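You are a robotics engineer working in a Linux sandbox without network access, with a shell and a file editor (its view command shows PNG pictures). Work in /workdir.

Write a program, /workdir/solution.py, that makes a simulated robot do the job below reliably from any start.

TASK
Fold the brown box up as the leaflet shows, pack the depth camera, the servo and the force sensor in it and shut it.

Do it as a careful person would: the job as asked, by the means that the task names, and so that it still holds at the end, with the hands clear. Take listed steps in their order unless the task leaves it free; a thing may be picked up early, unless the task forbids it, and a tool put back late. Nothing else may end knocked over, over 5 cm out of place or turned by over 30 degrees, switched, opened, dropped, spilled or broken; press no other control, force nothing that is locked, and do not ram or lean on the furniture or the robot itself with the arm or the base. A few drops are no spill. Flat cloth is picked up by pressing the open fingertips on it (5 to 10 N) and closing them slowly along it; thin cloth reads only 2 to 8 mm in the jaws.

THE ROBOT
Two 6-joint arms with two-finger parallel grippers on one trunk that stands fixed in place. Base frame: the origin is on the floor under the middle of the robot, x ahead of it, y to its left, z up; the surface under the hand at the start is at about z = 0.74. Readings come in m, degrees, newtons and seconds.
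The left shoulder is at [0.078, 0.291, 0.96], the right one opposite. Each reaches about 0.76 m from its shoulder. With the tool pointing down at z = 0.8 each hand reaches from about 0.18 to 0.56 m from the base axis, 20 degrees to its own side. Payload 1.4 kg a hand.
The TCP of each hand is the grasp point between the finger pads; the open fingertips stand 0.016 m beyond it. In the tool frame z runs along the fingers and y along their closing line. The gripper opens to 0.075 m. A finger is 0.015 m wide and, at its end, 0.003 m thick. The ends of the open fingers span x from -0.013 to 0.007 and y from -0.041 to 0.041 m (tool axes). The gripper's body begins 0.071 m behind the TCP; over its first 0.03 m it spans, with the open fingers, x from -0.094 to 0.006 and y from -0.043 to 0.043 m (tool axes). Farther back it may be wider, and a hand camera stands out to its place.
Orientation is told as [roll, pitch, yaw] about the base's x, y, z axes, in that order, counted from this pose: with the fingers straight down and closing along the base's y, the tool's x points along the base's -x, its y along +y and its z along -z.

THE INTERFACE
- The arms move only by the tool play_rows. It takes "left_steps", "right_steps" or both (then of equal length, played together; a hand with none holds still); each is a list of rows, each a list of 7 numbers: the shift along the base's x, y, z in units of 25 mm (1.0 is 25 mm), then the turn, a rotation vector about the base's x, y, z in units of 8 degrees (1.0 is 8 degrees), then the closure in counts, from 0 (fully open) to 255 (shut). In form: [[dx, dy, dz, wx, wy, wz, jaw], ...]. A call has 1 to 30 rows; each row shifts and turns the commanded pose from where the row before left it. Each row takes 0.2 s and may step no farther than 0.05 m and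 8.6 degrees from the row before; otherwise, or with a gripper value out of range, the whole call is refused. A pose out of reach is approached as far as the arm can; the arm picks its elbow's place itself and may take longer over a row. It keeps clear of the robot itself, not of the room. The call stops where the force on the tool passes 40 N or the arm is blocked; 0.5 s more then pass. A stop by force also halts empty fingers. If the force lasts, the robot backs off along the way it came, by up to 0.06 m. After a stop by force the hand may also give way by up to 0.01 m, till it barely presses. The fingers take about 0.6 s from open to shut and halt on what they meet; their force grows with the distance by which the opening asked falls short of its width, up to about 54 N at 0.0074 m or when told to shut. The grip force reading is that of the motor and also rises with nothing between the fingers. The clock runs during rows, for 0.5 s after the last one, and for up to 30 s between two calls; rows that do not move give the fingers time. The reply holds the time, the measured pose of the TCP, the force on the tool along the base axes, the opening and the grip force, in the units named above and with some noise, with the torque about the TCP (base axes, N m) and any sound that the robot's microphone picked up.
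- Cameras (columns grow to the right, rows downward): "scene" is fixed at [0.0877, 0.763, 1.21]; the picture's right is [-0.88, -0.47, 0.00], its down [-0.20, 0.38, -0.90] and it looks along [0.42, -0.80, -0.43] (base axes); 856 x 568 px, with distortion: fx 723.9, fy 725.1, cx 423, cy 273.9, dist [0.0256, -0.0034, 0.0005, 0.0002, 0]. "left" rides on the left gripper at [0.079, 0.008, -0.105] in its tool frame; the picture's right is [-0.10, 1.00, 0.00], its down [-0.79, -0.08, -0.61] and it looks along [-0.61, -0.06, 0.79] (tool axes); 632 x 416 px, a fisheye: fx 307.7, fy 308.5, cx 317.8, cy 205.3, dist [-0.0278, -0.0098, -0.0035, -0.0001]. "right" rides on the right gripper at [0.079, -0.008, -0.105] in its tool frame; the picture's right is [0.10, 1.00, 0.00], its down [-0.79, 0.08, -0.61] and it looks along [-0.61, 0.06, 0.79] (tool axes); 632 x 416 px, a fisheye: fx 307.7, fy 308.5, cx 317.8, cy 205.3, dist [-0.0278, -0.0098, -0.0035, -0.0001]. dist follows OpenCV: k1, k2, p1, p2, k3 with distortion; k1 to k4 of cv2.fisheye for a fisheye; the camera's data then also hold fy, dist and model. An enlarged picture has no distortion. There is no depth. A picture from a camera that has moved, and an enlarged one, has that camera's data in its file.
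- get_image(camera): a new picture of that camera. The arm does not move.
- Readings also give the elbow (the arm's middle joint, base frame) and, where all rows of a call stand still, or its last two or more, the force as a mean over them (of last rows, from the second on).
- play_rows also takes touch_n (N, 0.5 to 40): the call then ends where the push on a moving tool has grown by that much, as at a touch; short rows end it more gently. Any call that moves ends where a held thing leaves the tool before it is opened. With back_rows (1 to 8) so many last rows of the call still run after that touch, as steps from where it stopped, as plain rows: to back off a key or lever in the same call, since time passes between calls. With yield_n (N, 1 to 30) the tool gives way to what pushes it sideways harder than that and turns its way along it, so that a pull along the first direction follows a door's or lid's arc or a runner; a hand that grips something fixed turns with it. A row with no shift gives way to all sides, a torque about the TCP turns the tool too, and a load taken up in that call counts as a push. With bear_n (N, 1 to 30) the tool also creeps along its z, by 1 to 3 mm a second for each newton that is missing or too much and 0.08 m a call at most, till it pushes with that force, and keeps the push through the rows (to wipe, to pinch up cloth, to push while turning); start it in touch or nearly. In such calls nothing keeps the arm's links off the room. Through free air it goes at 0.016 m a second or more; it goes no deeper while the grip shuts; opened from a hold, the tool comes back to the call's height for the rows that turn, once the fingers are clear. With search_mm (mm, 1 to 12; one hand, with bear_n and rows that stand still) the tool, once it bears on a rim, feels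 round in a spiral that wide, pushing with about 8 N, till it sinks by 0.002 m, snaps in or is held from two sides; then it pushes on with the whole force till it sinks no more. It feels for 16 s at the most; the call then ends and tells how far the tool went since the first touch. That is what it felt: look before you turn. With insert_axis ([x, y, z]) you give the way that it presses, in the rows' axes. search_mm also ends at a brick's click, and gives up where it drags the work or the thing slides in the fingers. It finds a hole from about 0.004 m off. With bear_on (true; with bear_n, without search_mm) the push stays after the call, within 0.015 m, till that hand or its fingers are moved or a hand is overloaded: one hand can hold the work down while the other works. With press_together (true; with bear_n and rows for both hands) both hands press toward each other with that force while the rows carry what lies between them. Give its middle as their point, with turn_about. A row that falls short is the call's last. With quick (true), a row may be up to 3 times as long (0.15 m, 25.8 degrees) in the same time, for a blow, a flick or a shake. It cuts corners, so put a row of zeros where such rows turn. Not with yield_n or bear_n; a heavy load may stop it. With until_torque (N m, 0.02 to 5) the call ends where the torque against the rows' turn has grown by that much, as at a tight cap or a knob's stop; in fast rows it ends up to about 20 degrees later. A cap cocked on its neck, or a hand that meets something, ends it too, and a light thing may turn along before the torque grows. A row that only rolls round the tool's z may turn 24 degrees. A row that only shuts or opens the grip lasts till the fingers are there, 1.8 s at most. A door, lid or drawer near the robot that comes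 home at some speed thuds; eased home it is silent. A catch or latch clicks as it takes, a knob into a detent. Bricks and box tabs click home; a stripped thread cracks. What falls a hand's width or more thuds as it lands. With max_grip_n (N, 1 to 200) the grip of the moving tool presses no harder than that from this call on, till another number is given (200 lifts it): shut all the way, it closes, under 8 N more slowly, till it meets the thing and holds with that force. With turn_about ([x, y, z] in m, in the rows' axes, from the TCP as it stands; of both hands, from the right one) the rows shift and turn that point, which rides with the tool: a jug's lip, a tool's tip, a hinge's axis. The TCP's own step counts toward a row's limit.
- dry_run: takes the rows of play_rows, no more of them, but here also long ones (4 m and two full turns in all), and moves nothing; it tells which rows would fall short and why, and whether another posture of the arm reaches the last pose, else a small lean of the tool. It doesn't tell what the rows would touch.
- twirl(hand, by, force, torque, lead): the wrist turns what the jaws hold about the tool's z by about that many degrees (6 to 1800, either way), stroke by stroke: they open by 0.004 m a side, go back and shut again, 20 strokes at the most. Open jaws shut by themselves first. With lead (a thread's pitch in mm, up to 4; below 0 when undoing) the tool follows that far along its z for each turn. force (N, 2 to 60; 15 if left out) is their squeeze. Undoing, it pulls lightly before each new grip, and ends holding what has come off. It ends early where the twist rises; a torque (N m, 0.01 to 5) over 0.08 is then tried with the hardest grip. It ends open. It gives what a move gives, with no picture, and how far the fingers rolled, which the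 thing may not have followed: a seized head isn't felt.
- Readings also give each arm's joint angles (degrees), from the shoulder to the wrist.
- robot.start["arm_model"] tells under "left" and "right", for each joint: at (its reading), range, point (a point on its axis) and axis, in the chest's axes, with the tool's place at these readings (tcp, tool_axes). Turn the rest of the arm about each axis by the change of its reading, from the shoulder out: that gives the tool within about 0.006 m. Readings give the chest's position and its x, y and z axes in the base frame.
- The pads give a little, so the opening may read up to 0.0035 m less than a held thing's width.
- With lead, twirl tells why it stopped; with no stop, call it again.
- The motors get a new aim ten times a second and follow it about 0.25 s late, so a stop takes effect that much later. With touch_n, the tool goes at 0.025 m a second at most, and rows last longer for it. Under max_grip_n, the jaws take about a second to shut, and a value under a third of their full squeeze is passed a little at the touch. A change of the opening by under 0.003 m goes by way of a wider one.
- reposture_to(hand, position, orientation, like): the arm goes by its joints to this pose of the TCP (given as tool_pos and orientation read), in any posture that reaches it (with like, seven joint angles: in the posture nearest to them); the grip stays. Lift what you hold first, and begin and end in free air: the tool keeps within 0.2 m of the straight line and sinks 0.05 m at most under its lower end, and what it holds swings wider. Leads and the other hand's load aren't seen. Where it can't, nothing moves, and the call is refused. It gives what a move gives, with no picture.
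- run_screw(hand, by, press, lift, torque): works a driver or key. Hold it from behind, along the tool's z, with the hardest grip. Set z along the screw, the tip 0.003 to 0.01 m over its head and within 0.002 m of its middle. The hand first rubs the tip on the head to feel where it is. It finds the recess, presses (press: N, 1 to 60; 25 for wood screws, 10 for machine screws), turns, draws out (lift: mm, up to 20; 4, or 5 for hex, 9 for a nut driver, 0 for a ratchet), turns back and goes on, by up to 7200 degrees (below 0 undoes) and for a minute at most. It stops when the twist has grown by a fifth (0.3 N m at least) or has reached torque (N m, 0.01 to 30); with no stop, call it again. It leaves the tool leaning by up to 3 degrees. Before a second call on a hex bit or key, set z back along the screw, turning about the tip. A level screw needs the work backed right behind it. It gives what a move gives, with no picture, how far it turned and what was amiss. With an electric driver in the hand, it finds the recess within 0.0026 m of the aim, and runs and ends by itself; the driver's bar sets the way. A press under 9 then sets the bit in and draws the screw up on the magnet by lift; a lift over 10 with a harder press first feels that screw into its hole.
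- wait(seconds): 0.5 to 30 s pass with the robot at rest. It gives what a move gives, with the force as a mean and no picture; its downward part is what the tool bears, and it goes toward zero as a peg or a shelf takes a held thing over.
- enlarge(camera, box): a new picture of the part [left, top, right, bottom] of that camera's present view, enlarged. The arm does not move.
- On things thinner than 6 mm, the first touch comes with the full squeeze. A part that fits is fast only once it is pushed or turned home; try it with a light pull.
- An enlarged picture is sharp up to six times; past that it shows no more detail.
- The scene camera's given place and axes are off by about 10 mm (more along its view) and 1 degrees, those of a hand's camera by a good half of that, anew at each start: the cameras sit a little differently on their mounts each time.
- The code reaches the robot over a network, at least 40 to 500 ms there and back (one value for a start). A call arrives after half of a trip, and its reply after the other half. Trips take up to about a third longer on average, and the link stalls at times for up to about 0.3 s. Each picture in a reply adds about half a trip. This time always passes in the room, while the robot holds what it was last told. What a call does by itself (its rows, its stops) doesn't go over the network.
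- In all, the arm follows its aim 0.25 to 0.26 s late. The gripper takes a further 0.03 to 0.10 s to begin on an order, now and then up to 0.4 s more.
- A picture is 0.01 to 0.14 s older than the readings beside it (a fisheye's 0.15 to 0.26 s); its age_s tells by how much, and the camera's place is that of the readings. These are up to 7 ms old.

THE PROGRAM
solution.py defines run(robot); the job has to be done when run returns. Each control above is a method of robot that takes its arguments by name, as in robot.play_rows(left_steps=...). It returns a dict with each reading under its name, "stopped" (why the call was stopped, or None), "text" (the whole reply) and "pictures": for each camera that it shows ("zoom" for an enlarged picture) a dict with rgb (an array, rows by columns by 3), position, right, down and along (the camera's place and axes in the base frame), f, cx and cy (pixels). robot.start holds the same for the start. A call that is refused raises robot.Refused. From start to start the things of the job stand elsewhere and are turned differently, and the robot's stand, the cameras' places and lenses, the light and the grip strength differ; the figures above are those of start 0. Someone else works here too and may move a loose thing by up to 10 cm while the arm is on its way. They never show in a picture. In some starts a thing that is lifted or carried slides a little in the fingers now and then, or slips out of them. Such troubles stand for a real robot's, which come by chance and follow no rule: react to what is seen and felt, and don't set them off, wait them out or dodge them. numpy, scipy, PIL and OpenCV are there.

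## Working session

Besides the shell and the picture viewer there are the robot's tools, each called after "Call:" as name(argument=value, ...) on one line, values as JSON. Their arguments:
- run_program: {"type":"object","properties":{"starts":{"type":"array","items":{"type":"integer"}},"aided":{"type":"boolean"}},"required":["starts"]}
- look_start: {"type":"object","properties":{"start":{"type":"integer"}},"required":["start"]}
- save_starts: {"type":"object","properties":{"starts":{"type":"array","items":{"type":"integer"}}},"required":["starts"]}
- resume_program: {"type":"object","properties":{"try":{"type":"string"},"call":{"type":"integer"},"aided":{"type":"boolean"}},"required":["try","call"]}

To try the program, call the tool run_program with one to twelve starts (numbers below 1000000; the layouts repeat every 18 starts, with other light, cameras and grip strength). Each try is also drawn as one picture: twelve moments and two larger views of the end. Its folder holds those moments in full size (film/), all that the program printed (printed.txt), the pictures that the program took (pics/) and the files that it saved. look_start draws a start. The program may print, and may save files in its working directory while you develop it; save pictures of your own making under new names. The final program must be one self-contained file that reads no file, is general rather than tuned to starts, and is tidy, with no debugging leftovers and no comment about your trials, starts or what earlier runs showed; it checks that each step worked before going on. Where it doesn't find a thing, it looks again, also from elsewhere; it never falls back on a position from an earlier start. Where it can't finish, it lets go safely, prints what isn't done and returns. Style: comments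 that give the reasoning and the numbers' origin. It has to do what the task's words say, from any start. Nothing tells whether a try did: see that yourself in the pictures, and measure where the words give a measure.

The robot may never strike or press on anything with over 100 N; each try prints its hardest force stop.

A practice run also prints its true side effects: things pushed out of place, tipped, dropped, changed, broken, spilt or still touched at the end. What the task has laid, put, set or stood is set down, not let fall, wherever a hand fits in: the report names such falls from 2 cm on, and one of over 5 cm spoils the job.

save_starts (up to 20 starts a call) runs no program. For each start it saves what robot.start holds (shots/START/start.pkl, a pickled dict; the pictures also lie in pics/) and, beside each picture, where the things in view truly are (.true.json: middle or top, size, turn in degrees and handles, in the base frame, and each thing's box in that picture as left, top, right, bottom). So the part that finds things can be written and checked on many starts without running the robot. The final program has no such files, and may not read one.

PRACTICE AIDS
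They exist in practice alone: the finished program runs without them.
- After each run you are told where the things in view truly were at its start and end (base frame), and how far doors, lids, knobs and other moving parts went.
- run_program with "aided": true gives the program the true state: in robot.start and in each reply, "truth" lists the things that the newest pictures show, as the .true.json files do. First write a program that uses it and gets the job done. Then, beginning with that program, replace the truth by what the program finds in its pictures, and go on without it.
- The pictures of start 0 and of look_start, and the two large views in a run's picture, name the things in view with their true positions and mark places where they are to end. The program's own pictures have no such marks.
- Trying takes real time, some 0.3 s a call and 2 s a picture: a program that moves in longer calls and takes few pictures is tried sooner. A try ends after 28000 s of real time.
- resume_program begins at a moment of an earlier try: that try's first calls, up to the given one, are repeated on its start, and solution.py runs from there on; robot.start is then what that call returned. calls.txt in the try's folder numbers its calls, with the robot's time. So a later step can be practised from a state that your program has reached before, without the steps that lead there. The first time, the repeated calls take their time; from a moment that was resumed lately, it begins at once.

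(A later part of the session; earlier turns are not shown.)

View /workdir/runs/072_start90/film.png

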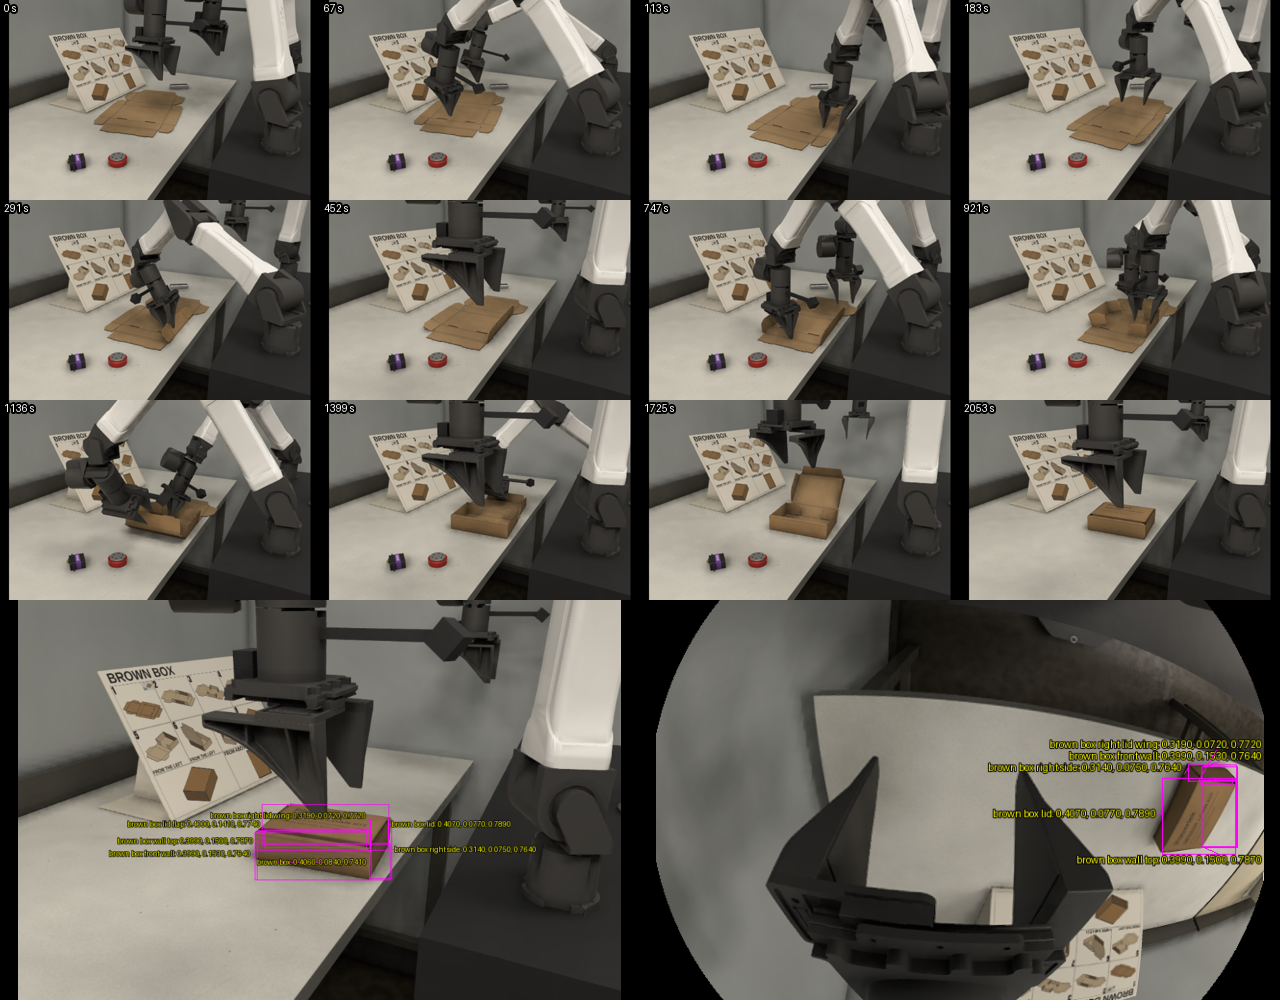

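```bash
cd /workdir && cat mk.py && cat src/a_geom.py src/b_box.py
```

```text
# mk.py final | mk.py [LAST] | mk.py LAST RUN_startN CLOCK [RUN_startN CLOCK ...]  (dev build; stops before stage LAST; resumes from the saved state that fits)
import sys,zlib,base64,glob,pickle,os
s=''.join(open(f).read() for f in sorted(glob.glob('src/*.py'))); a=sys.argv[1:]
if a[:1]!=['final']:
    st={}
    for run,t in zip(a[1::2],a[2::2]):
        raw=open(f'runs/{run}/state_{t}.pkl','rb').read(); c=pickle.loads(raw)['clock']; st[c]=base64.b64encode(zlib.compress(raw)).decode()
        print(run,'resume call',[l.split()[0] for l in open(f'runs/{run}/calls.txt') if l[0].isdigit() and float(l.split()[1])<=c+.12][-1])
    s+=open('dev.py').read()+'STATE,LAST=%r,%r\n'%(st,a[0] if a else 'end')
    if os.environ.get('X'): s+=open(os.environ['X']).read()
open('solution.py','w').write(s); compile(s,'s','exec')
from contextlib import suppress

import cv2
import numpy as np
from scipy.spatial.transform import Rotation

TABLE = 0.74                      # height of the table top, as the task gives it
MM = 0.001
X, Y, Z = np.eye(3)
DOWN = np.diag([-1.0, 1.0, -1.0])  # the tool's axes at orientation [0, 0, 0]
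TIP = 0.016                       # the fingertips stand this far beyond the TCP
OPEN = 75.0                       # widest opening, mm


def rot(vec):
    """Rotation matrix of a rotation vector in radians."""
    return cv2.Rodrigues(np.asarray(vec, float))[0]


def turn(axis, degrees):
    return rot(np.asarray(axis, float) * np.radians(degrees))


def rotvec(matrix):
    return Rotation.from_matrix(matrix).as_rotvec()


def norm(vec):
    return np.linalg.norm(vec, axis=-1)


def unit(vec):
    vec = np.asarray(vec, float)
    return vec / (norm(vec)[..., None] + 1e-12)


def dot(a, b):
    return (a * b).sum(-1)


def cross(a, b):
    """np.cross without its overhead, which would dominate the kinematics."""
    a, b = np.asarray(a), np.asarray(b)
    return a[..., [1, 2, 0]] * b[..., [2, 0, 1]] - a[..., [2, 0, 1]] * b[..., [1, 2, 0]]


def spins(axes, points):
    """Twists (6 x n: velocity of the origin, then spin) of turns about axes through points."""
    return np.hstack([cross(points, axes), axes]).T


def shifts(ways):
    """Twists (6 x n) of shifts along ways."""
    return np.hstack([ways, np.zeros_like(ways)]).T


def inside(polygon, points):
    """Which 2-D points lie in the polygon (even-odd rule)."""
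    a, b = polygon, np.roll(polygon, -1, 0)
    x, y = points[..., 0, None], points[..., 1, None]
    at = a[:, 0] + (y - a[:, 1]) * (b[:, 0] - a[:, 0]) / (b[:, 1] - a[:, 1] + 1e-15)
    return (((a[:, 1] > y) != (b[:, 1] > y)) & (x < at)).sum(-1) % 2 == 1


def sample(image, pixels):
    """Bilinear values of an image at pixels (..., 2)."""
    if len(pixels) == 0:
        return np.zeros(pixels.shape[:-1] + image.shape[2:])
    flat = np.float32(pixels).reshape(len(pixels), -1, 2)
    out = cv2.remap(image, flat, None, cv2.INTER_LINEAR, borderMode=cv2.BORDER_CONSTANT)
    return out.reshape(pixels.shape[:-1] + image.shape[2:])


class Lens:
    """Maps between a camera's own axes and its pixels."""

    def __init__(self, picture):
        self.f = np.array([picture['f'], picture.get('fy', picture['f'])])
        self.c = np.array([picture['cx'], picture['cy']])
        self.fisheye = picture.get('model') == 'fisheye'
        dist = list(picture.get('dist', [0] * 5))
        # The tangential terms of the scene camera are below a tenth of a pixel.
        self.k = dist[:4] if self.fisheye else [dist[0], dist[1], dist[4], 0]

    def stretch(self, r):
        k, s = self.k, r * r
        return 1 + s * (k[0] + s * (k[1] + s * (k[2] + s * k[3])))

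    def pixels(self, points):
        side = norm(points[..., :2]) + 1e-12
        angle = np.minimum(np.arctan2(side, points[..., 2]), 1.4 if self.fisheye else 1.0)
        r = angle if self.fisheye else np.tan(angle)
        return self.c + self.f * points[..., :2] * (r * self.stretch(r) / side)[..., None]

    def rays(self, pixels):
        off = (pixels - self.c) / self.f
        seen = r = np.minimum(norm(off), 1.15)
        for _ in range(8):
            r = seen / self.stretch(r)
        angle = (r if self.fisheye else np.arctan(r))[..., None]
        return np.concatenate([unit(off) * np.sin(angle), np.cos(angle)], -1)


class Chain:
    """An arm's kinematics from robot.start['arm_model'], and a model of their errors.

    The errors are 6 joint offsets, 6 of the arm's foot, the sag of 5 joints for each metre
    of the gripper's lever, and 6 of the camera's mount. USUAL and SPREAD are their size for
    this make of arm; their values are found anew from pictures of the blank.
    """

    JOINTS = [0, 1, 3, 4, 5, 6]    # the third of the seven readings is no joint
    USUAL = np.r_[0, 0.003, 0.003, 0, 0, 0, 0, 0, -0.002, 0.002, -0.015, 0, 0.019, 0.008, 0.04, 0.03, 0.01, [0] * 6]
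    SPREAD = np.r_[0.014, 0.006, 0.006, [0.035] * 3, 0.01, 0.002, 0.003, 0.003, 0.004, 0.003,
                   0.006, 0.008, 0.02, 0.025, 0.02, [0.006] * 3, [0.009] * 3]

    def __init__(self, model, chest):
        self.at = np.radians(model['at'])[self.JOINTS]
        self.range = np.radians(model['range'])[self.JOINTS]
        self.point = np.array(model['point'])[self.JOINTS] + chest
        self.axis = unit(np.array(model['axis'])[self.JOINTS])
        self.tcp = np.array(model['tcp']) + chest
        self.axes = Rotation.from_matrix(np.array(model['tool_axes']).T).as_matrix()

    def forward(self, q):
        """TCP, tool axes, joint axes and joint points as the readings would tell them."""
        R, t, axes, points = np.eye(3), np.zeros(3), [], []
        for axis, point, angle in zip(self.axis, self.point, q - self.at):
            axes.append(R @ axis)
            points.append(R @ point + t)
            R = R @ rot(axis * angle)
            t = points[-1] - R @ point
        return R @ self.tcp + t, R @ self.axes, np.array(axes), np.array(points)

    @staticmethod
    def levers(p, R, axes, points):
        """The lever of the gripper's weight about each joint."""
        return cross(p + R @ [-0.035, 0, -0.1] - points, axes)[:, 2]

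    def true(self, q, err):
        """The same as forward, with the errors put in."""
        sag = self.levers(*self.forward(q)) * np.r_[0, err[12:17]]
        p, R, axes, points = self.forward(q + err[:6] + sag)
        foot = rot(err[9:12])
        return points[0] + foot @ (p - points[0]) + err[6:9], foot @ R, axes, points

    def solve(self, p, R, q, err=None):
        """Joint angles near q for a pose: a read one, or with err a true one. None if there are none."""
        weight = np.array([1, 1, 1, 0.2, 0.2, 0.2])
        for _ in range(40):
            p1, R1, axes, points = self.forward(q) if err is None else self.true(q, err)
            miss = np.r_[p - p1, cv2.Rodrigues(R @ R1.T)[0][:, 0]] * weight
            if np.abs(miss).max() < 2e-5:
                return q
            J = np.hstack([cross(axes, p1 - points), axes]).T * weight[:, None]
            step = np.linalg.solve(J.T @ J + 1e-5 * np.eye(6), J.T @ miss)
            q = q + step * min(1, 0.4 / np.abs(step).max())
        return None

    def margin(self, q):
        """Degrees left to the nearest joint limit."""
        if q is None:
            return -90.0
        return np.degrees(min((q - self.range[:, 0]).min(), (self.range[:, 1] - q).min()))

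    def ease(self, q):
        """The same, but a nearly straight elbow counts as a limit too: there the arm neither
        follows its command nor reckons its force well."""
        return self.margin(q) if q is None else min(self.margin(q), (np.degrees(q[2]) - 35) / 2)


# ---------------------------------------------------------------- the blank
# Measured in mm on pictures of the flat blank. u runs across the box, v from its front
# wall to its lid, and the origin is on the table under the middle of the base.
CARD = 3.0


def mirrored(half):
    return half + [(-u, v) for u, v in reversed(half)]


def blank_panels():
    """name: (parent, a point of the crease, the way out from the crease, outline)."""
    panels = {
        'base': (None, (0, 0), (0, 1), mirrored([(91.6, -69.1), (91.6, 69.1)])),
        'front': ('base', (0, -69.1), (0, -1), mirrored([(92.6, -114.1), (92.6, -69.1)])),
        'top': ('front', (0, -114.1), (0, -1), mirrored([(88.6, -120.8), (88.6, -114.1)])),
        'inner': ('top', (0, -120.8), (0, -1), mirrored(
            [(33, -163.6), (34.5, -166.7), (65.5, -166.7), (67, -163.6), (85.5, -163.6), (88.6, -120.8)])),
        'back': ('base', (0, 69.1), (0, 1), mirrored([(91.3, 69.1), (91.3, 114.1)])),
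        'lid': ('back', (0, 114.1), (0, 1), mirrored([(87.0, 114.1), (87.0, 242.1)])),
        'flap': ('lid', (0, 242.1), (0, 1), mirrored([(82, 242.1), (70.5, 278.8)])),
    }
    paired = {
        'side': ('base', (91.6, 0), (1, 0), [(91.6, -66.5), (136.6, -66.5), (136.6, 66.5), (91.6, 66.5)]),
        'front ear': ('side', (114.5, -65.7), (0, -1),
                      [(94.5, -124.3), (124.4, -124.3), (134.4, -104.4), (134.4, -65.7), (94.5, -65.7)]),
        'back ear': ('side', (114.5, 65.7), (0, 1),
                     [(94.5, 65.7), (134.4, 65.7), (134.4, 98.4), (124.4, 118.3), (94.5, 118.3)]),
        'wing': ('lid', (87.0, 190), (1, 0),
                 [(87.0, 121), (94, 122.5), (101.8, 127.3), (109.4, 135.6), (117, 147.7),
                  (123.8, 161.6), (123.8, 221.3), (87.0, 235.5)]),
    }
    for name, (parent, at, out, outline) in paired.items():
        for s in (1, -1):
            panels[name, s] = ((parent, s) if parent in paired else parent, (s * at[0], at[1]),
                               (s * out[0], out[1]), [(s * u, v) for u, v in outline[::s]])
    return panels


class Panel:
    """A stiff piece of the blank, in m and in the flat blank's axes."""

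    def __init__(self, index, parent, at, out, outline):
        self.index, self.parent = index, parent
        self.at = np.array([*at, CARD / 2]) * MM
        self.out = np.array([*out, 0.0])
        self.axis = cross(self.out, Z)             # folding turns about this axis
        self.outline = np.array(outline) * MM       # anticlockwise
        self.length = ((self.outline - self.at[:2]) @ self.out[:2]).max() / MM
        self.line = [index] + (parent.line if parent else [])


PANELS = {}
for _name, (_parent, *_rest) in blank_panels().items():
    PANELS[_name] = Panel(len(PANELS), PANELS.get(_parent), *_rest)
SLOT = [(32, -64.9), (32, -60), (68.5, -60), (68.5, -64.9)]


def blank_edges(step=4 * MM):
    """Points along all cuts and creases: place, way out of the panel, panel, and whether it is a cut."""
    rows = []
    loops = [(panel, panel.outline) for panel in PANELS.values()]
    loops += [(PANELS['base'], np.array([(s * u, v) for u, v in SLOT[::s]]) * MM) for s in (1, -1)]
    for panel, loop in loops:
        for a, b in zip(loop, np.roll(loop, -1, 0)):
            count, out = int(norm(b - a) / step), unit([b[1] - a[1], a[0] - b[0]])
            for k in range(count if count > 1 else 0):
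                at = a + (b - a) * (k + 0.5) / count
                beside = [other for other in PANELS.values() if inside(other.outline, at + 0.3 * MM * out)]
                if not any(other.parent is panel for other in beside):
                    rows.append([*at, CARD / 2 * MM, *out, 0, panel.index, panel.parent not in beside])
    rows = np.array(rows)
    return rows[:, :3], rows[:, 3:6], rows[:, 6].astype(int), rows[:, 7] > 0


def blank_rims(step=20 * MM):
    """The panels' outlines in pieces short enough to be drawn straight in a fisheye's picture."""
    rows = np.array([[*at, CARD / 2 * MM, panel.index] for panel in PANELS.values()
                     for a, b in zip(panel.outline, np.roll(panel.outline, -1, 0))
                     for at in np.linspace(a, b, int(norm(b - a) / step) + 1, endpoint=False)])
    return rows[:, :3], rows[:, 3].astype(int)


EDGE_AT, EDGE_OUT, EDGE_PANEL, EDGE_CUT = blank_edges()
EDGE_PARENT = np.array([(panel.parent or panel).index for panel in PANELS.values()])[EDGE_PANEL]
RIM_AT, RIM_PANEL = blank_rims()
HANGS_ON = np.array([[k in panel.line for k in range(1, len(PANELS))] for panel in PANELS.values()])


class Shape:
    """The box in one state: x, y, lift, two tilts, yaw, then each crease's angle (radians)."""

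    def __init__(self, state):
        self.state = state
        self.angle = np.degrees(np.r_[0, state[6:]])
        R, t = [rot([state[3], state[4], 0]) @ rot(Z * state[5])], [state[:3] + Z * TABLE]
        for panel in list(PANELS.values())[1:]:
            k = panel.parent.index
            R.append(R[k] @ rot(panel.axis * state[5 + panel.index]))
            t.append(t[k] + (R[k] - R[-1]) @ panel.at)
        self.R, self.t = np.array(R), np.array(t)

    def point(self, name, flat):
        """Where a panel's point, given in mm on the flat blank, now is."""
        k = PANELS[name].index
        return np.asarray(flat, float) * MM @ self.R[k].T + self.t[k]

    def local(self, point, name='base'):
        k = PANELS[name].index
        return (point - self.t[k]) @ self.R[k] / MM

    def twists(self):
        panels = list(PANELS.values())[1:]
        axes = np.array([self.R[p.index] @ p.axis for p in panels])
        points = np.array([self.R[p.index] @ p.at + self.t[p.index] for p in panels])
        return np.hstack([shifts(np.eye(3)), spins(np.eye(3), self.t[0]), spins(axes, points)])

    def hides(self, eye, points, own):
        """Which points (on the panels own) lie behind another panel."""
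        hidden = np.zeros(len(points), bool)
        for panel in PANELS.values():
            k = panel.index
            e, p = (eye - self.t[k]) @ self.R[k], (points - self.t[k]) @ self.R[k]
            for level in (0.2 * MM, (CARD - 0.2) * MM):
                part = (level - e[2]) / (p[:, 2] - e[2] + 1e-12)
                test = np.flatnonzero((part > 0) & (part < 1) & (own != k) & ~hidden)
                hidden[test] = inside(panel.outline, e[:2] + part[test, None] * (p[test] - e)[:, :2])
        return hidden

    def edges(self, eye):
        """The edge points as an eye sees them: the rim of the face that it sees, the far rim
        of the cut (the same where the cut is turned away), the way out, the way along, and
        whether it is an edge at all: a crease is round and shows only as a skyline."""
        R = self.R[EDGE_PANEL]
        mid = np.einsum('nij,nj->ni', R, EDGE_AT) + self.t[EDGE_PANEL]
        out, up = np.einsum('nij,nj->ni', R, EDGE_OUT), R[:, :, 2]
        along = cross(up, out)
        across = unit(cross(along, eye - mid))
        across *= np.sign(dot(across, out))[:, None]
        skyline = dot(across, np.einsum('nij,nj->ni', self.R[EDGE_PARENT], EDGE_OUT)) < 0
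        face = np.where(EDGE_CUT[:, None], np.sign(dot(eye - mid, up))[:, None] * up, across) * CARD / 2 * MM
        shows = EDGE_CUT & (dot(eye - mid, out) > 0)
        return mid + face, np.where(shows[:, None], mid - face, mid + face), out, along, EDGE_CUT | skyline
```

```bash
cd /workdir && cat src/c_track.py src/d_room.py
```

```text
# ---------------------------------------------------------------- seeing
APEXES = np.array([[4.7, -39.8, 16], [4.7, 39.8, 16]]) * MM    # the open fingers' corners, tool axes


def tint(pictures):
    """A camera's colour cast. The white table is the bluest large thing that it sees."""
    rgb = np.float32([picture['rgb'][::4, ::4] for picture in pictures]).reshape(-1, 3)
    rgb = rgb[rgb.max(1) < 245]
    white = np.median(rgb[rgb[:, 2] >= np.percentile(rgb[:, 2], 85)], 0)
    return white / white.mean()


def brownness(rgb):
    """Card gives about 0.2 in any light, the table and the fingers about 0."""
    return (rgb[..., 0] - rgb[..., 2]) / (rgb.sum(-1) + 20)


def square(size):
    return np.ones((size, size), np.uint8)


class View:
    """A picture of a hand's camera, with the arm's joints at that time. clear: where no hand can be."""

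    def __init__(self, eye, picture, q, cast, clear=0):
        self.eye, self.q, self.lens = eye, q, Lens(picture)
        self.rgb = rgb = cv2.GaussianBlur(np.float32(picture['rgb']), (0, 0), 0.6) / np.float32(cast)
        soft = cv2.GaussianBlur(rgb, (0, 0), 1.0)
        card = (brownness(soft) > 0.1) & (soft[..., 1] > 0.55 * soft[..., 0]) & (soft[..., 0] > 20)
        level = max(np.percentile(np.r_[0, soft[..., 0][card]], 70), 0.6 * np.percentile(soft, 95))
        # Hands hide what lies behind them, so nothing is concluded where the picture is dark grey.
        dark = np.uint8(~card & (soft.max(2) < 0.56 * level))
        dark = cv2.dilate(cv2.morphologyEx(dark, cv2.MORPH_OPEN, square(5)), square(7), borderValue=1)
        parts = cv2.connectedComponents(np.uint8(1 - dark * (1 - clear)))[1]
        # A patch amid the dark that holds no card may be a gleam on the hand.
        self.free = np.float32((parts > 0) & (np.bincount(parts.ravel(), card.ravel() + 0.005) > 30)[parts])
        self.card = (2 * np.float32(card) - 1) * self.free      # 1 card, -1 something else, 0 hidden


def edge_scores(view, at, normal, band, offsets, cut):
    """How well each edge's picture, shifted along its normal by each offset, is explained
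    by: card, then a dark cut of band pixels, then anything else."""
    if len(at) == 0:
        return np.zeros((0, len(offsets)))
    blur = max(1.0, 0.8 * (offsets[1] - offsets[0]))
    s = -3 * blur + np.linspace(0, 1, 12) * (band[:, None] + 6 * blur)
    card = 0.5 - 0.5 * np.tanh(0.85 * s / blur)
    beyond = 0.5 + 0.5 * np.tanh(0.85 * (s - band[:, None]) / blur)
    model = card + np.where(cut, 0.4, 1.0)[:, None] * (1 - card - beyond)
    basis = np.linalg.qr(np.stack([model, beyond], -1))[0]
    along = s[:, None, :, None] + offsets[None, :, None, None]
    pixels = at[:, None, None] + normal[:, None, None] * along
    seen = sample(view.rgb, pixels).astype(float)
    mean = seen.mean(2)
    gain = ((basis.transpose(0, 2, 1)[:, None] @ seen) ** 2).sum((2, 3)) / 12 - (mean ** 2).sum(-1)
    is_card = np.clip((brownness(seen[:, :, :2].mean(2)) - 0.06) / 0.05, 0, 1)
    return np.sqrt(np.maximum(gain, 0)) / (norm(mean) + 30) * is_card * sample(view.free, pixels[:, :, 8])


def finger_apex(bright, near):
    """The pixel of a fingertip, in the brightest of many pictures: only the hand stays dark."""
    left, top, zoom = int(near[0]) - 45, int(near[1]) - 40, 4
    patch = cv2.resize(bright[top:top + 100, left:left + 90], None, fx=zoom, fy=zoom)
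    level = (np.percentile(patch[-20 * zoom:], 10) + np.median(patch[:50 * zoom])) / 2
    labels = cv2.connectedComponents(np.uint8(patch < level))[1]
    rows, cols = np.nonzero(labels == np.bincount(labels[-1], minlength=2)[1:].argmax() + 1)
    tip = np.array([cols[rows < rows.min() + 3 * zoom].mean(), rows.min()])
    return (tip + 0.5) / zoom - 0.5 + [left, top]


class Tracker:
    """One iterated Kalman filter for both arms' errors and the box's state."""

    ARM = len(Chain.SPREAD)
    BOX = slice(2 * ARM, 2 * ARM + 5 + len(PANELS))
    PLACE = BOX.start + np.array([0, 1, 5])
    JITTER = np.r_[[0.5 * MM] * 3, [0.002] * 3]     # what the error model leaves unexplained
    SHARE = 0.7                                     # of the box's outline that a view must bear out

    def __init__(self, chains, mounts):
        self.chains, self.mounts, self.unhidden, self.fixed = chains, mounts, {}, {}
        self.share = self.SHARE
        self.x = np.r_[Chain.USUAL, Chain.USUAL, np.zeros(11 + len(PANELS))]
        self.cov = np.diag(np.r_[Chain.SPREAD, Chain.SPREAD, [1e-4] * (5 + len(PANELS)), self.JITTER] ** 2)

    def arm_slice(self, eye):
        return slice(eye * self.ARM, (eye + 1) * self.ARM)

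    def errors(self, eye):
        return self.x[self.arm_slice(eye)]

    def shape(self):
        return Shape(self.x[self.BOX].copy())

    def reset(self, index, value, spread):
        self.x[index] = value
        self.cov[index, :] = self.cov[:, index] = 0
        self.cov[index, index] = np.square(spread)

    def crease(self, name):
        return self.BOX.start + 5 + PANELS[name].index

    def spread(self, name):
        """How unsure a crease's angle is, in degrees."""
        return np.degrees(np.sqrt(self.cov[self.crease(name), self.crease(name)]))

    def guess(self, name, angle, spread):
        self.reset(self.crease(name), np.radians(angle), np.radians(spread))

    def loosen(self):
        """Since the last look the box may have been moved, and its bent creases may have crept."""
        self.reset(self.PLACE, self.x[self.PLACE], [0.02, 0.02, 0.1])
        creases = np.arange(self.BOX.start + 6, self.BOX.stop)
        self.cov[creases, creases] += (0.02 * (np.abs(self.x[creases]) > 0.02)) ** 2
        self.fix(self.fixed)

    def fix(self, angles):
        """From now on these creases can't move."""
        self.fixed = angles
        for name, angle in angles.items():
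            self.guess(name, angle, 0.5)

    def camera(self, view, x=None):
        """The camera's true place and axes, and its twist for each entry of the state."""
        x = self.x if x is None else x
        err, chain = x[self.arm_slice(view.eye)], self.chains[view.eye]
        p, R, axes, points = chain.true(view.q, err)
        at, facing = self.mounts[view.eye]
        R = rot(x[-3:]) @ R
        place = p + x[-6:-3] + R @ (at + err[17:20])
        twists = np.zeros((6, len(x)))
        twists[:, self.arm_slice(view.eye)] = np.hstack([
            spins(axes, points), shifts(np.eye(3)), spins(np.eye(3), points[0]),
            (spins(axes, points) * chain.levers(p, R, axes, points))[:, 1:], shifts(R.T), spins(R.T, place)])
        twists[:, -6:] = np.hstack([shifts(np.eye(3)), spins(np.eye(3), p)])
        return place, R @ rot(err[20:23]) @ facing, twists

    def correct(self, H, miss, noise):
        """A plain Kalman step for measurements that differ by miss from what was expected."""
        gain = self.cov @ H.T @ np.linalg.inv(H @ self.cov @ H.T + np.eye(len(miss)) * noise ** 2)
        self.x += gain @ miss
        self.cov -= gain @ H @ self.cov
        self.cov = (self.cov + self.cov.T) / 2

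    def see_fingers(self, views):
        """Ties a camera to its hand by where its views show the open fingertips."""
        eye, lens, bright = views[0].eye, views[0].lens, np.max([view.rgb.max(2) for view in views], 0)
        self.unhidden[eye] = np.float32(cv2.erode(np.uint8(bright > 0.55 * np.percentile(bright, 75)), square(9)))
        at, facing = self.mounts[eye]
        mount = np.arange(17, 23) + eye * self.ARM

        def apexes(err):
            return lens.pixels((APEXES - at - err[:3]) @ rot(err[3:]) @ facing).ravel()

        now = apexes(self.x[mount])
        H = np.zeros((4, len(self.x)))
        H[:, mount] = np.array([apexes(self.x[mount] + 1e-5 * way) - now for way in np.eye(6)]).T / 1e-5
        self.correct(H, np.r_[finger_apex(bright, now[:2]), finger_apex(bright, now[2:])] - now, 0.7)

    @staticmethod
    def silhouette(view, state):
        place, axes = view.camera
        shape, drawn = Shape(state), np.zeros(view.card.shape, np.uint8)
        points = np.einsum('nij,nj->ni', shape.R[RIM_PANEL], RIM_AT) + shape.t[RIM_PANEL]
        pixels = np.int32(view.lens.pixels((points - place) @ axes) * 4)
        for loop in np.split(pixels, np.flatnonzero(np.diff(RIM_PANEL)) + 1):
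            cv2.fillPoly(drawn, [loop], 1, shift=2)
        return drawn

    def overlap(self, view, state):
        """How well the box's silhouette in a state covers the card in the view, in pixels."""
        drawn = self.silhouette(view, state)
        return cv2.mean(view.card, drawn)[0] * cv2.countNonZero(drawn)

    def slide(self, view, x, first):
        """Moves the box over the table, in steps from first down, till its silhouette fits."""
        x = x.copy()
        view.camera = self.camera(view, x)[:2]
        state, best = x[self.BOX], self.overlap(view, x[self.BOX])
        way = Shape(state).R[0][:2, 0]
        # Shifts, and turns about the front wall, the base and the lid.
        moves = np.array([[1, 0, 0], [0, 1, 0], [0.7, 0.7, 0], [0.7, -0.7, 0]] + [[*way * k, 6] for k in (-0.7, 0, 1)])
        while first > 1.5 * MM:
            tries = np.tile(state, (2 * len(moves), 1))
            tries[:, [0, 1, 5]] += np.vstack([moves, -moves]) * first
            scores = [self.overlap(view, tried) for tried in tries]
            if max(scores) > best + 30:
                state[:], best = tries[np.argmax(scores)], max(scores)
            else:
                first /= 2
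        return x

    def sweep_lid(self, views):
        """Sets the back wall and the lid to where the silhouette fits best. From high above only the sum
        of their angles shows well, so it is shared as they are folded: first the wall, then the lid."""
        creases, x, rated = [self.crease('back'), self.crease('lid')], self.x.copy(), []
        for view in views:
            view.camera = self.camera(view)[:2]
        for both in range(0, 181, 3):
            back = np.interp(both, [0, 44, 110, 160], [0, 44, 53, 87])
            x[creases] = np.radians([back, both - back])
            rated.append((sum(self.overlap(view, x[self.BOX]) for view in views), *x[creases]))
        self.reset(creases, max(rated)[1:], np.radians([2, 4]))

    def expect(self, view, x, panels=None):
        """The edges that the view should show in state x, and how they move with the state."""
        place, axes, twists = self.camera(view, x)
        shape = Shape(x[self.BOX])
        rim, far, out, along, use = shape.edges(place)

        def pixels(points):
            return view.lens.pixels((points - place) @ axes)

        use &= sample(view.free, pixels(rim)) > 0.99
        keep = np.flatnonzero(use if panels is None else use & panels[EDGE_PANEL])
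        nearer = rim[keep] + np.where(EDGE_CUT[keep, None], -out[keep], 4 * unit(place - rim[keep])) * MM
        keep = keep[~shape.hides(place, nearer, EDGE_PANEL[keep])]
        rim, far, out, along = rim[keep], far[keep], out[keep], along[keep]
        at = pixels(rim)
        slope = np.stack([pixels(rim + 1e-5 * way) - at for way in np.eye(3)], -1) / 1e-5
        normal = unit(np.einsum('nij,nj->ni', slope, along))[:, ::-1] * [1, -1]
        pull = np.einsum('ni,nij->nj', normal, slope)
        sign = np.sign((pull * out).sum(1))[:, None]
        normal, pull = normal * sign, pull * sign
        band = np.abs(dot(pull, far - rim))
        # A panel seen edge-on shows only its cut: then whichever side has card counts as its face.
        beyond = at + normal * band[:, None]
        swap = ((dot(out, unit(cross(cross(along, place - rim), along))) > 0.98)
                & (sample(view.card, beyond + 3 * normal) > sample(view.card, at - 3 * normal)))[:, None]
        at, normal, pull = np.where(swap, beyond, at), np.where(swap, -normal, normal), np.where(swap, -pull, pull)
        wrench = np.hstack([pull, cross(rim, pull)])
        H = -wrench @ twists
        H[:, self.BOX] = wrench @ shape.twists() * np.c_[np.ones((len(keep), 6)), HANGS_ON[EDGE_PANEL[keep]]]
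        return keep, at, normal, band, H

    def scan(self, view, x, name, angles, panels):
        """How well a view bears out each of a crease's angles, going by the edges of some panels."""
        x, k, scores = x.copy(), self.crease(name), []
        view.camera = self.camera(view, x)[:2]
        for x[k] in angles:
            keep, at, normal, band, _ = self.expect(view, x, panels)
            edges = edge_scores(view, at, normal, band, np.arange(-1.5, 1.6, 1), EDGE_CUT[keep]).max(1)
            crowd = np.exp(-(norm(at[:, None] - at) / 6) ** 2).sum(1)
            scores.append(((np.clip(edges / 0.12, 0, 1.5) - 0.35) / crowd).sum() + self.overlap(view, x[self.BOX]) / 60)
        return np.array(scores)

    def fit(self, view, x, reach, panels=None):
        """Fits the state to the view's edges, sought within each reach (pixels) in turn.
        Gives the state, its covariance, the edges in view and which of them were found."""
        x, prior = x.copy(), np.linalg.inv(self.cov)
        for radius in reach:
            keep, at, normal, band, H = self.expect(view, x, panels)
            step = max(0.5, radius / 12)
            offsets = np.arange(-radius, radius + 0.01, step)
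            score = edge_scores(view, at, normal, band, offsets, EDGE_CUT[keep])
            # Beyond an edge of the silhouette there should be no more card.
            view.camera, beyond = self.camera(view, x)[:2], at + normal * (band[:, None] + 4)
            outer = sample(self.silhouette(view, x[self.BOX]), beyond) == 0
            farther = beyond[:, None, None] + normal[:, None, None] * (offsets[:, None] + [1, 5, 9])[..., None]
            score *= 1 - 0.7 * outer[:, None] * (sample(view.card, farther).max(2) > 0)
            best = np.clip((score * (1 - 0.4 * (offsets / radius) ** 2)).argmax(1), 1, len(offsets) - 2)
            low, top, high = (score[np.arange(len(keep)), best + k] for k in (-1, 0, 1))
            miss = offsets[best] + step * np.clip(0.5 * (high - low) / np.maximum(2 * top - low - high, 1e-6), -1, 1)
            trust = np.clip((top - 0.02) / 0.06, 0, 1)
            # Neighbouring points err alike, so each counts for less than its own noise would allow.
            noise, change = max(2.0, radius / 2), np.zeros(len(x))
            for scale in (4, 2, 1, 1, 1):
                left = miss - H @ change
                weight = trust / (1 + (left / (scale * max(0.8, radius / 6))) ** 2) ** 2 / noise ** 2
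                info = prior + (H.T * weight) @ H
                change = np.linalg.solve(info, (H.T * weight) @ miss + prior @ (self.x - x))
            x += change
        return x, np.linalg.inv(info), keep, (np.abs(left) < 1.5 + 0.3 * band) & (trust > 0.3), outer

    def follow(self, *views):
        """Updates the state from views of the box at rest. False, with nothing changed, if none bears it out."""
        def hanging(names):
            return HANGS_ON[:, [PANELS[name].index - 1 for name in names]].any(1)

        doubt = [name for name in list(PANELS)[1:] if self.spread(name) > 5]
        before, fits = (self.x.copy(), self.cov.copy()), [self.x] * len(views)
        for first in (16 * MM, 64 * MM):
            self.reset(np.arange(-6, 0), 0, self.JITTER)
            fits = [self.fit(view, self.slide(view, x, first), (14, 8, 5), ~hanging(doubt))[0] for view, x in zip(views, fits)]
            for done, name in enumerate(doubt, 1):
                k, spread = self.crease(name), np.radians(self.spread(name))
                angles = self.x[k] + np.arange(-3 * spread, 3 * spread, np.radians(2))
                angles, panels = angles[(angles > -0.4) & (angles < 2.2)], hanging([name]) & ~hanging(doubt[done:])
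                scores = sum(self.scan(view, x, name, angles, panels) for view, x in zip(views, fits))
                for x in fits:
                    x[k] = angles[np.argmax(scores - ((angles - self.x[k]) / spread) ** 2)]
                self.reset(k, x[k], np.radians(2.5))
            borne = False
            for view, x in zip(views, fits):
                self.reset(np.arange(-6, 0), 0, self.JITTER)
                x, cov, keep, found, outer = self.fit(view, x, (8, 5, 3, 3))
                view.last = x, keep, found, outer
                if found[outer].sum() > max(40, self.share * outer.sum()):
                    self.x, self.cov, borne = x, cov, True
            if borne:
                return True
            self.x, self.cov = before[0].copy(), before[1].copy()
        return False


# ---------------------------------------------------------------- finding things on the table
def patch(x, y, half_x, half_y):
    """Points (m) that fill a rectangle given in mm."""
    return (np.mgrid[-half_x:half_x + 0.1:2, -half_y:half_y + 0.1:2].reshape(2, -1).T + [x, y]) * MM


def ring(radius):
    angles = np.linspace(0, 2 * np.pi, 48, endpoint=False)
    return np.c_[np.cos(angles), np.sin(angles)] * radius * MM


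def frame(half_x, half_y):
    """Points along a rectangle's four sides, as many on each."""
    run, ends = np.tile(np.linspace(-0.7, 0.7, 12), 2), np.repeat([1, -1], 12)
    return np.vstack([np.c_[run, ends], np.c_[ends, run]]) * [half_x, half_y] * MM


# name: half its size in mm (the jaws close along the second), and its looks as
# (colour, height in mm, points, weight): where that colour should be, and where it should not.
THINGS = {
    'depth camera': ((44, 13), [('black', 19, patch(0, 0, 38, 7), 1), ('black', 19, frame(49, 19), -1),
                                ('black', 19, np.vstack([patch(x, 0, 5, 4) for x in (-52, 52)]), -1)]),
    'servo': ((27, 21), [('purple', 20, patch(0, 0, 18, 4), 0.7), ('purple', 20, frame(27, 13), -0.5),
                         ('black', 20, np.vstack([patch(0, y, 18, 2) for y in (-13, 13)]), 0.3),
                         ('black', 20, frame(32, 27), -0.4)]),
    'force sensor': ((24, 24), [('red', 10, ring(21), 1), ('red', 10, ring(32), -0.7)]),
}
LEAFLET_LEAN = np.radians(30)      # the leaflet is an A3 sheet that leans back on a stand


def colour_mask(view, colour):
    soft = cv2.GaussianBlur(view.rgb, (0, 0), 1.0)
    r, g, b = soft.transpose(2, 0, 1)
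    if colour == 'red':
        red = cv2.morphologyEx(np.uint8((r - 2 * g + b > 0.15 * r + 4) & (r > 1.1 * b)), cv2.MORPH_CLOSE, square(7))
        for rim in cv2.findContours(red, cv2.RETR_EXTERNAL, cv2.CHAIN_APPROX_SIMPLE)[0]:
            cv2.fillConvexPoly(red, cv2.convexHull(rim), 1)       # the ring and the plate in it
        return red
    if colour == 'purple':
        return (b > 1.2 * g + 6) & (r > 1.02 * g)
    return (r < 0.5 * cv2.morphologyEx(r, cv2.MORPH_CLOSE, square(91))) & (brownness(soft) < 0.08)


class Map:
    """A grid of places over the table, onto which views are thrown at any height."""

    def __init__(self, tracker, views, middle=(0.52, 0), half=(0.42, 0.68), cell=4 * MM):
        self.views, self.cell, self.allowed = views, cell, True
        self.cameras = [tracker.camera(view)[:2] for view in views]
        self.unhidden = [tracker.unhidden.get(view.eye) for view in views]
        lines = [np.arange(at - by, at + by, cell) for at, by in zip(middle, half)]
        self.places = np.stack(np.meshgrid(*lines, [TABLE], indexing='ij'), -1)[:, :, 0]

    def share(self, images, shown, height):
        """The images' mean on the level at a height (mm); near views count for more."""
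        total, count = 0, 0.5
        for image, seen, view, (place, axes) in zip(images, shown, self.views, self.cameras):
            rays = (self.places + Z * height * MM - place) @ axes
            pixels, weight = view.lens.pixels(rays), norm(rays) ** -3
            total += weight * sample(np.float32(image * seen), pixels)
            count += weight * sample(seen, pixels)
        return np.float32(total / count)

    def card(self, height):
        return self.share([view.card for view in self.views], [view.free for view in self.views], height)

    def colour(self, colour, height):
        return self.share([colour_mask(view, colour) for view in self.views], self.unhidden, height)

    def match(self, parts, yaws):
        """The best score of a pattern of (map, points, weight), and its x, y and yaw."""
        found = []
        for yaw in np.radians(yaws):
            score = 0
            for image, points, weight in parts:
                cells = np.rint(points @ rot(Z * yaw)[:2, :2].T / self.cell).astype(int)
                reach = np.abs(cells).max()
                kernel = np.zeros((2 * reach + 1,) * 2, np.float32)
                np.add.at(kernel, tuple(cells.T + reach), weight / len(points))
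                score += cv2.filter2D(image, -1, kernel, borderType=cv2.BORDER_CONSTANT)
            score = cv2.GaussianBlur(score, (0, 0), 2 * MM / self.cell) * self.allowed
            found.append((score.max(), *self.places.reshape(-1, 3)[score.argmax(), :2], yaw))
        return max(found)[0], np.array(max(found)[1:])

    def find_box(self, state, turned):
        """The place of the box, folded as in state and turned from there by so many degrees at most, or None."""
        shape = Shape(np.r_[0, 0, -TABLE, 0, 0, 0, state[6:]])
        grid = np.mgrid[-140:140:7, -170:280:7, 0:1].reshape(3, -1).T
        points = np.vstack([shape.point(name, grid[inside(panel.outline, grid * MM)]) for name, panel in PANELS.items()])
        level = np.rint(points[:, 2] / 0.025) * 25
        score, place = self.match([(self.card(height), points[level == height, :2], np.mean(level == height))
                                   for height in set(level)], np.degrees(state[5]) + np.arange(-turned, turned, 4))
        return place if score > 0.4 else None

    def find_thing(self, name):
        """A thing's place, or None."""
        (long, wide), looks = THINGS[name]
        maps = {key: self.colour(*key) for key in {look[:2] for look in looks}}
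        score, place = self.match([(maps[look[:2]], *look[2:]) for look in looks], range(0, 180 if long > wide else 1, 4))
        self.score = score
        return place if score > 0.35 else None

    def find_leaflet(self):
        """Points all over the leaflet, found by its four brown drawings and the paper beside them."""
        sin, cos = np.sin(LEAFLET_LEAN), np.cos(LEAFLET_LEAN)
        parts = []
        for up, brown, paper in ((40, (100, -100), (160, 50, -50, -150)), (70, (100, -100), (160, 30, -50, -150)),
                                 (145, (-151,), (-206, -101)), (223, (147,), (203, 98))):
            for spots, weight in ((brown, 1), (paper, -0.25)):
                points = np.vstack([patch(up * sin, across, 0, 18 * abs(weight)) for across in spots])
                parts.append((self.card(up * cos), points, weight * len(spots) / 9))
        score, (x, y, yaw) = self.match(parts, range(-70, 71, 3))
        self.score = score
        up, across = np.mgrid[0:305:16j, -210:210:22j].reshape(2, -1) * MM
        points = np.c_[up * sin, across, up * cos] @ rot(Z * yaw).T + [x, y, TABLE]
        return points if score > 0.45 else points[:0]

    def find_edge(self):
        """The table's near edge, where the dark floor begins: its normal and its distance from the origin."""
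        light = self.share([view.rgb[..., 0] / np.percentile(view.rgb, 95) for view in self.views], self.unhidden, 0)
        x, y, yaw = self.match([(light, patch(10 * s, 0, 2, 350), s) for s in (1, -1)], range(-60, 61))[1]
        inward = np.array([np.cos(yaw), np.sin(yaw)])
        return inward, inward @ [x, y]
```

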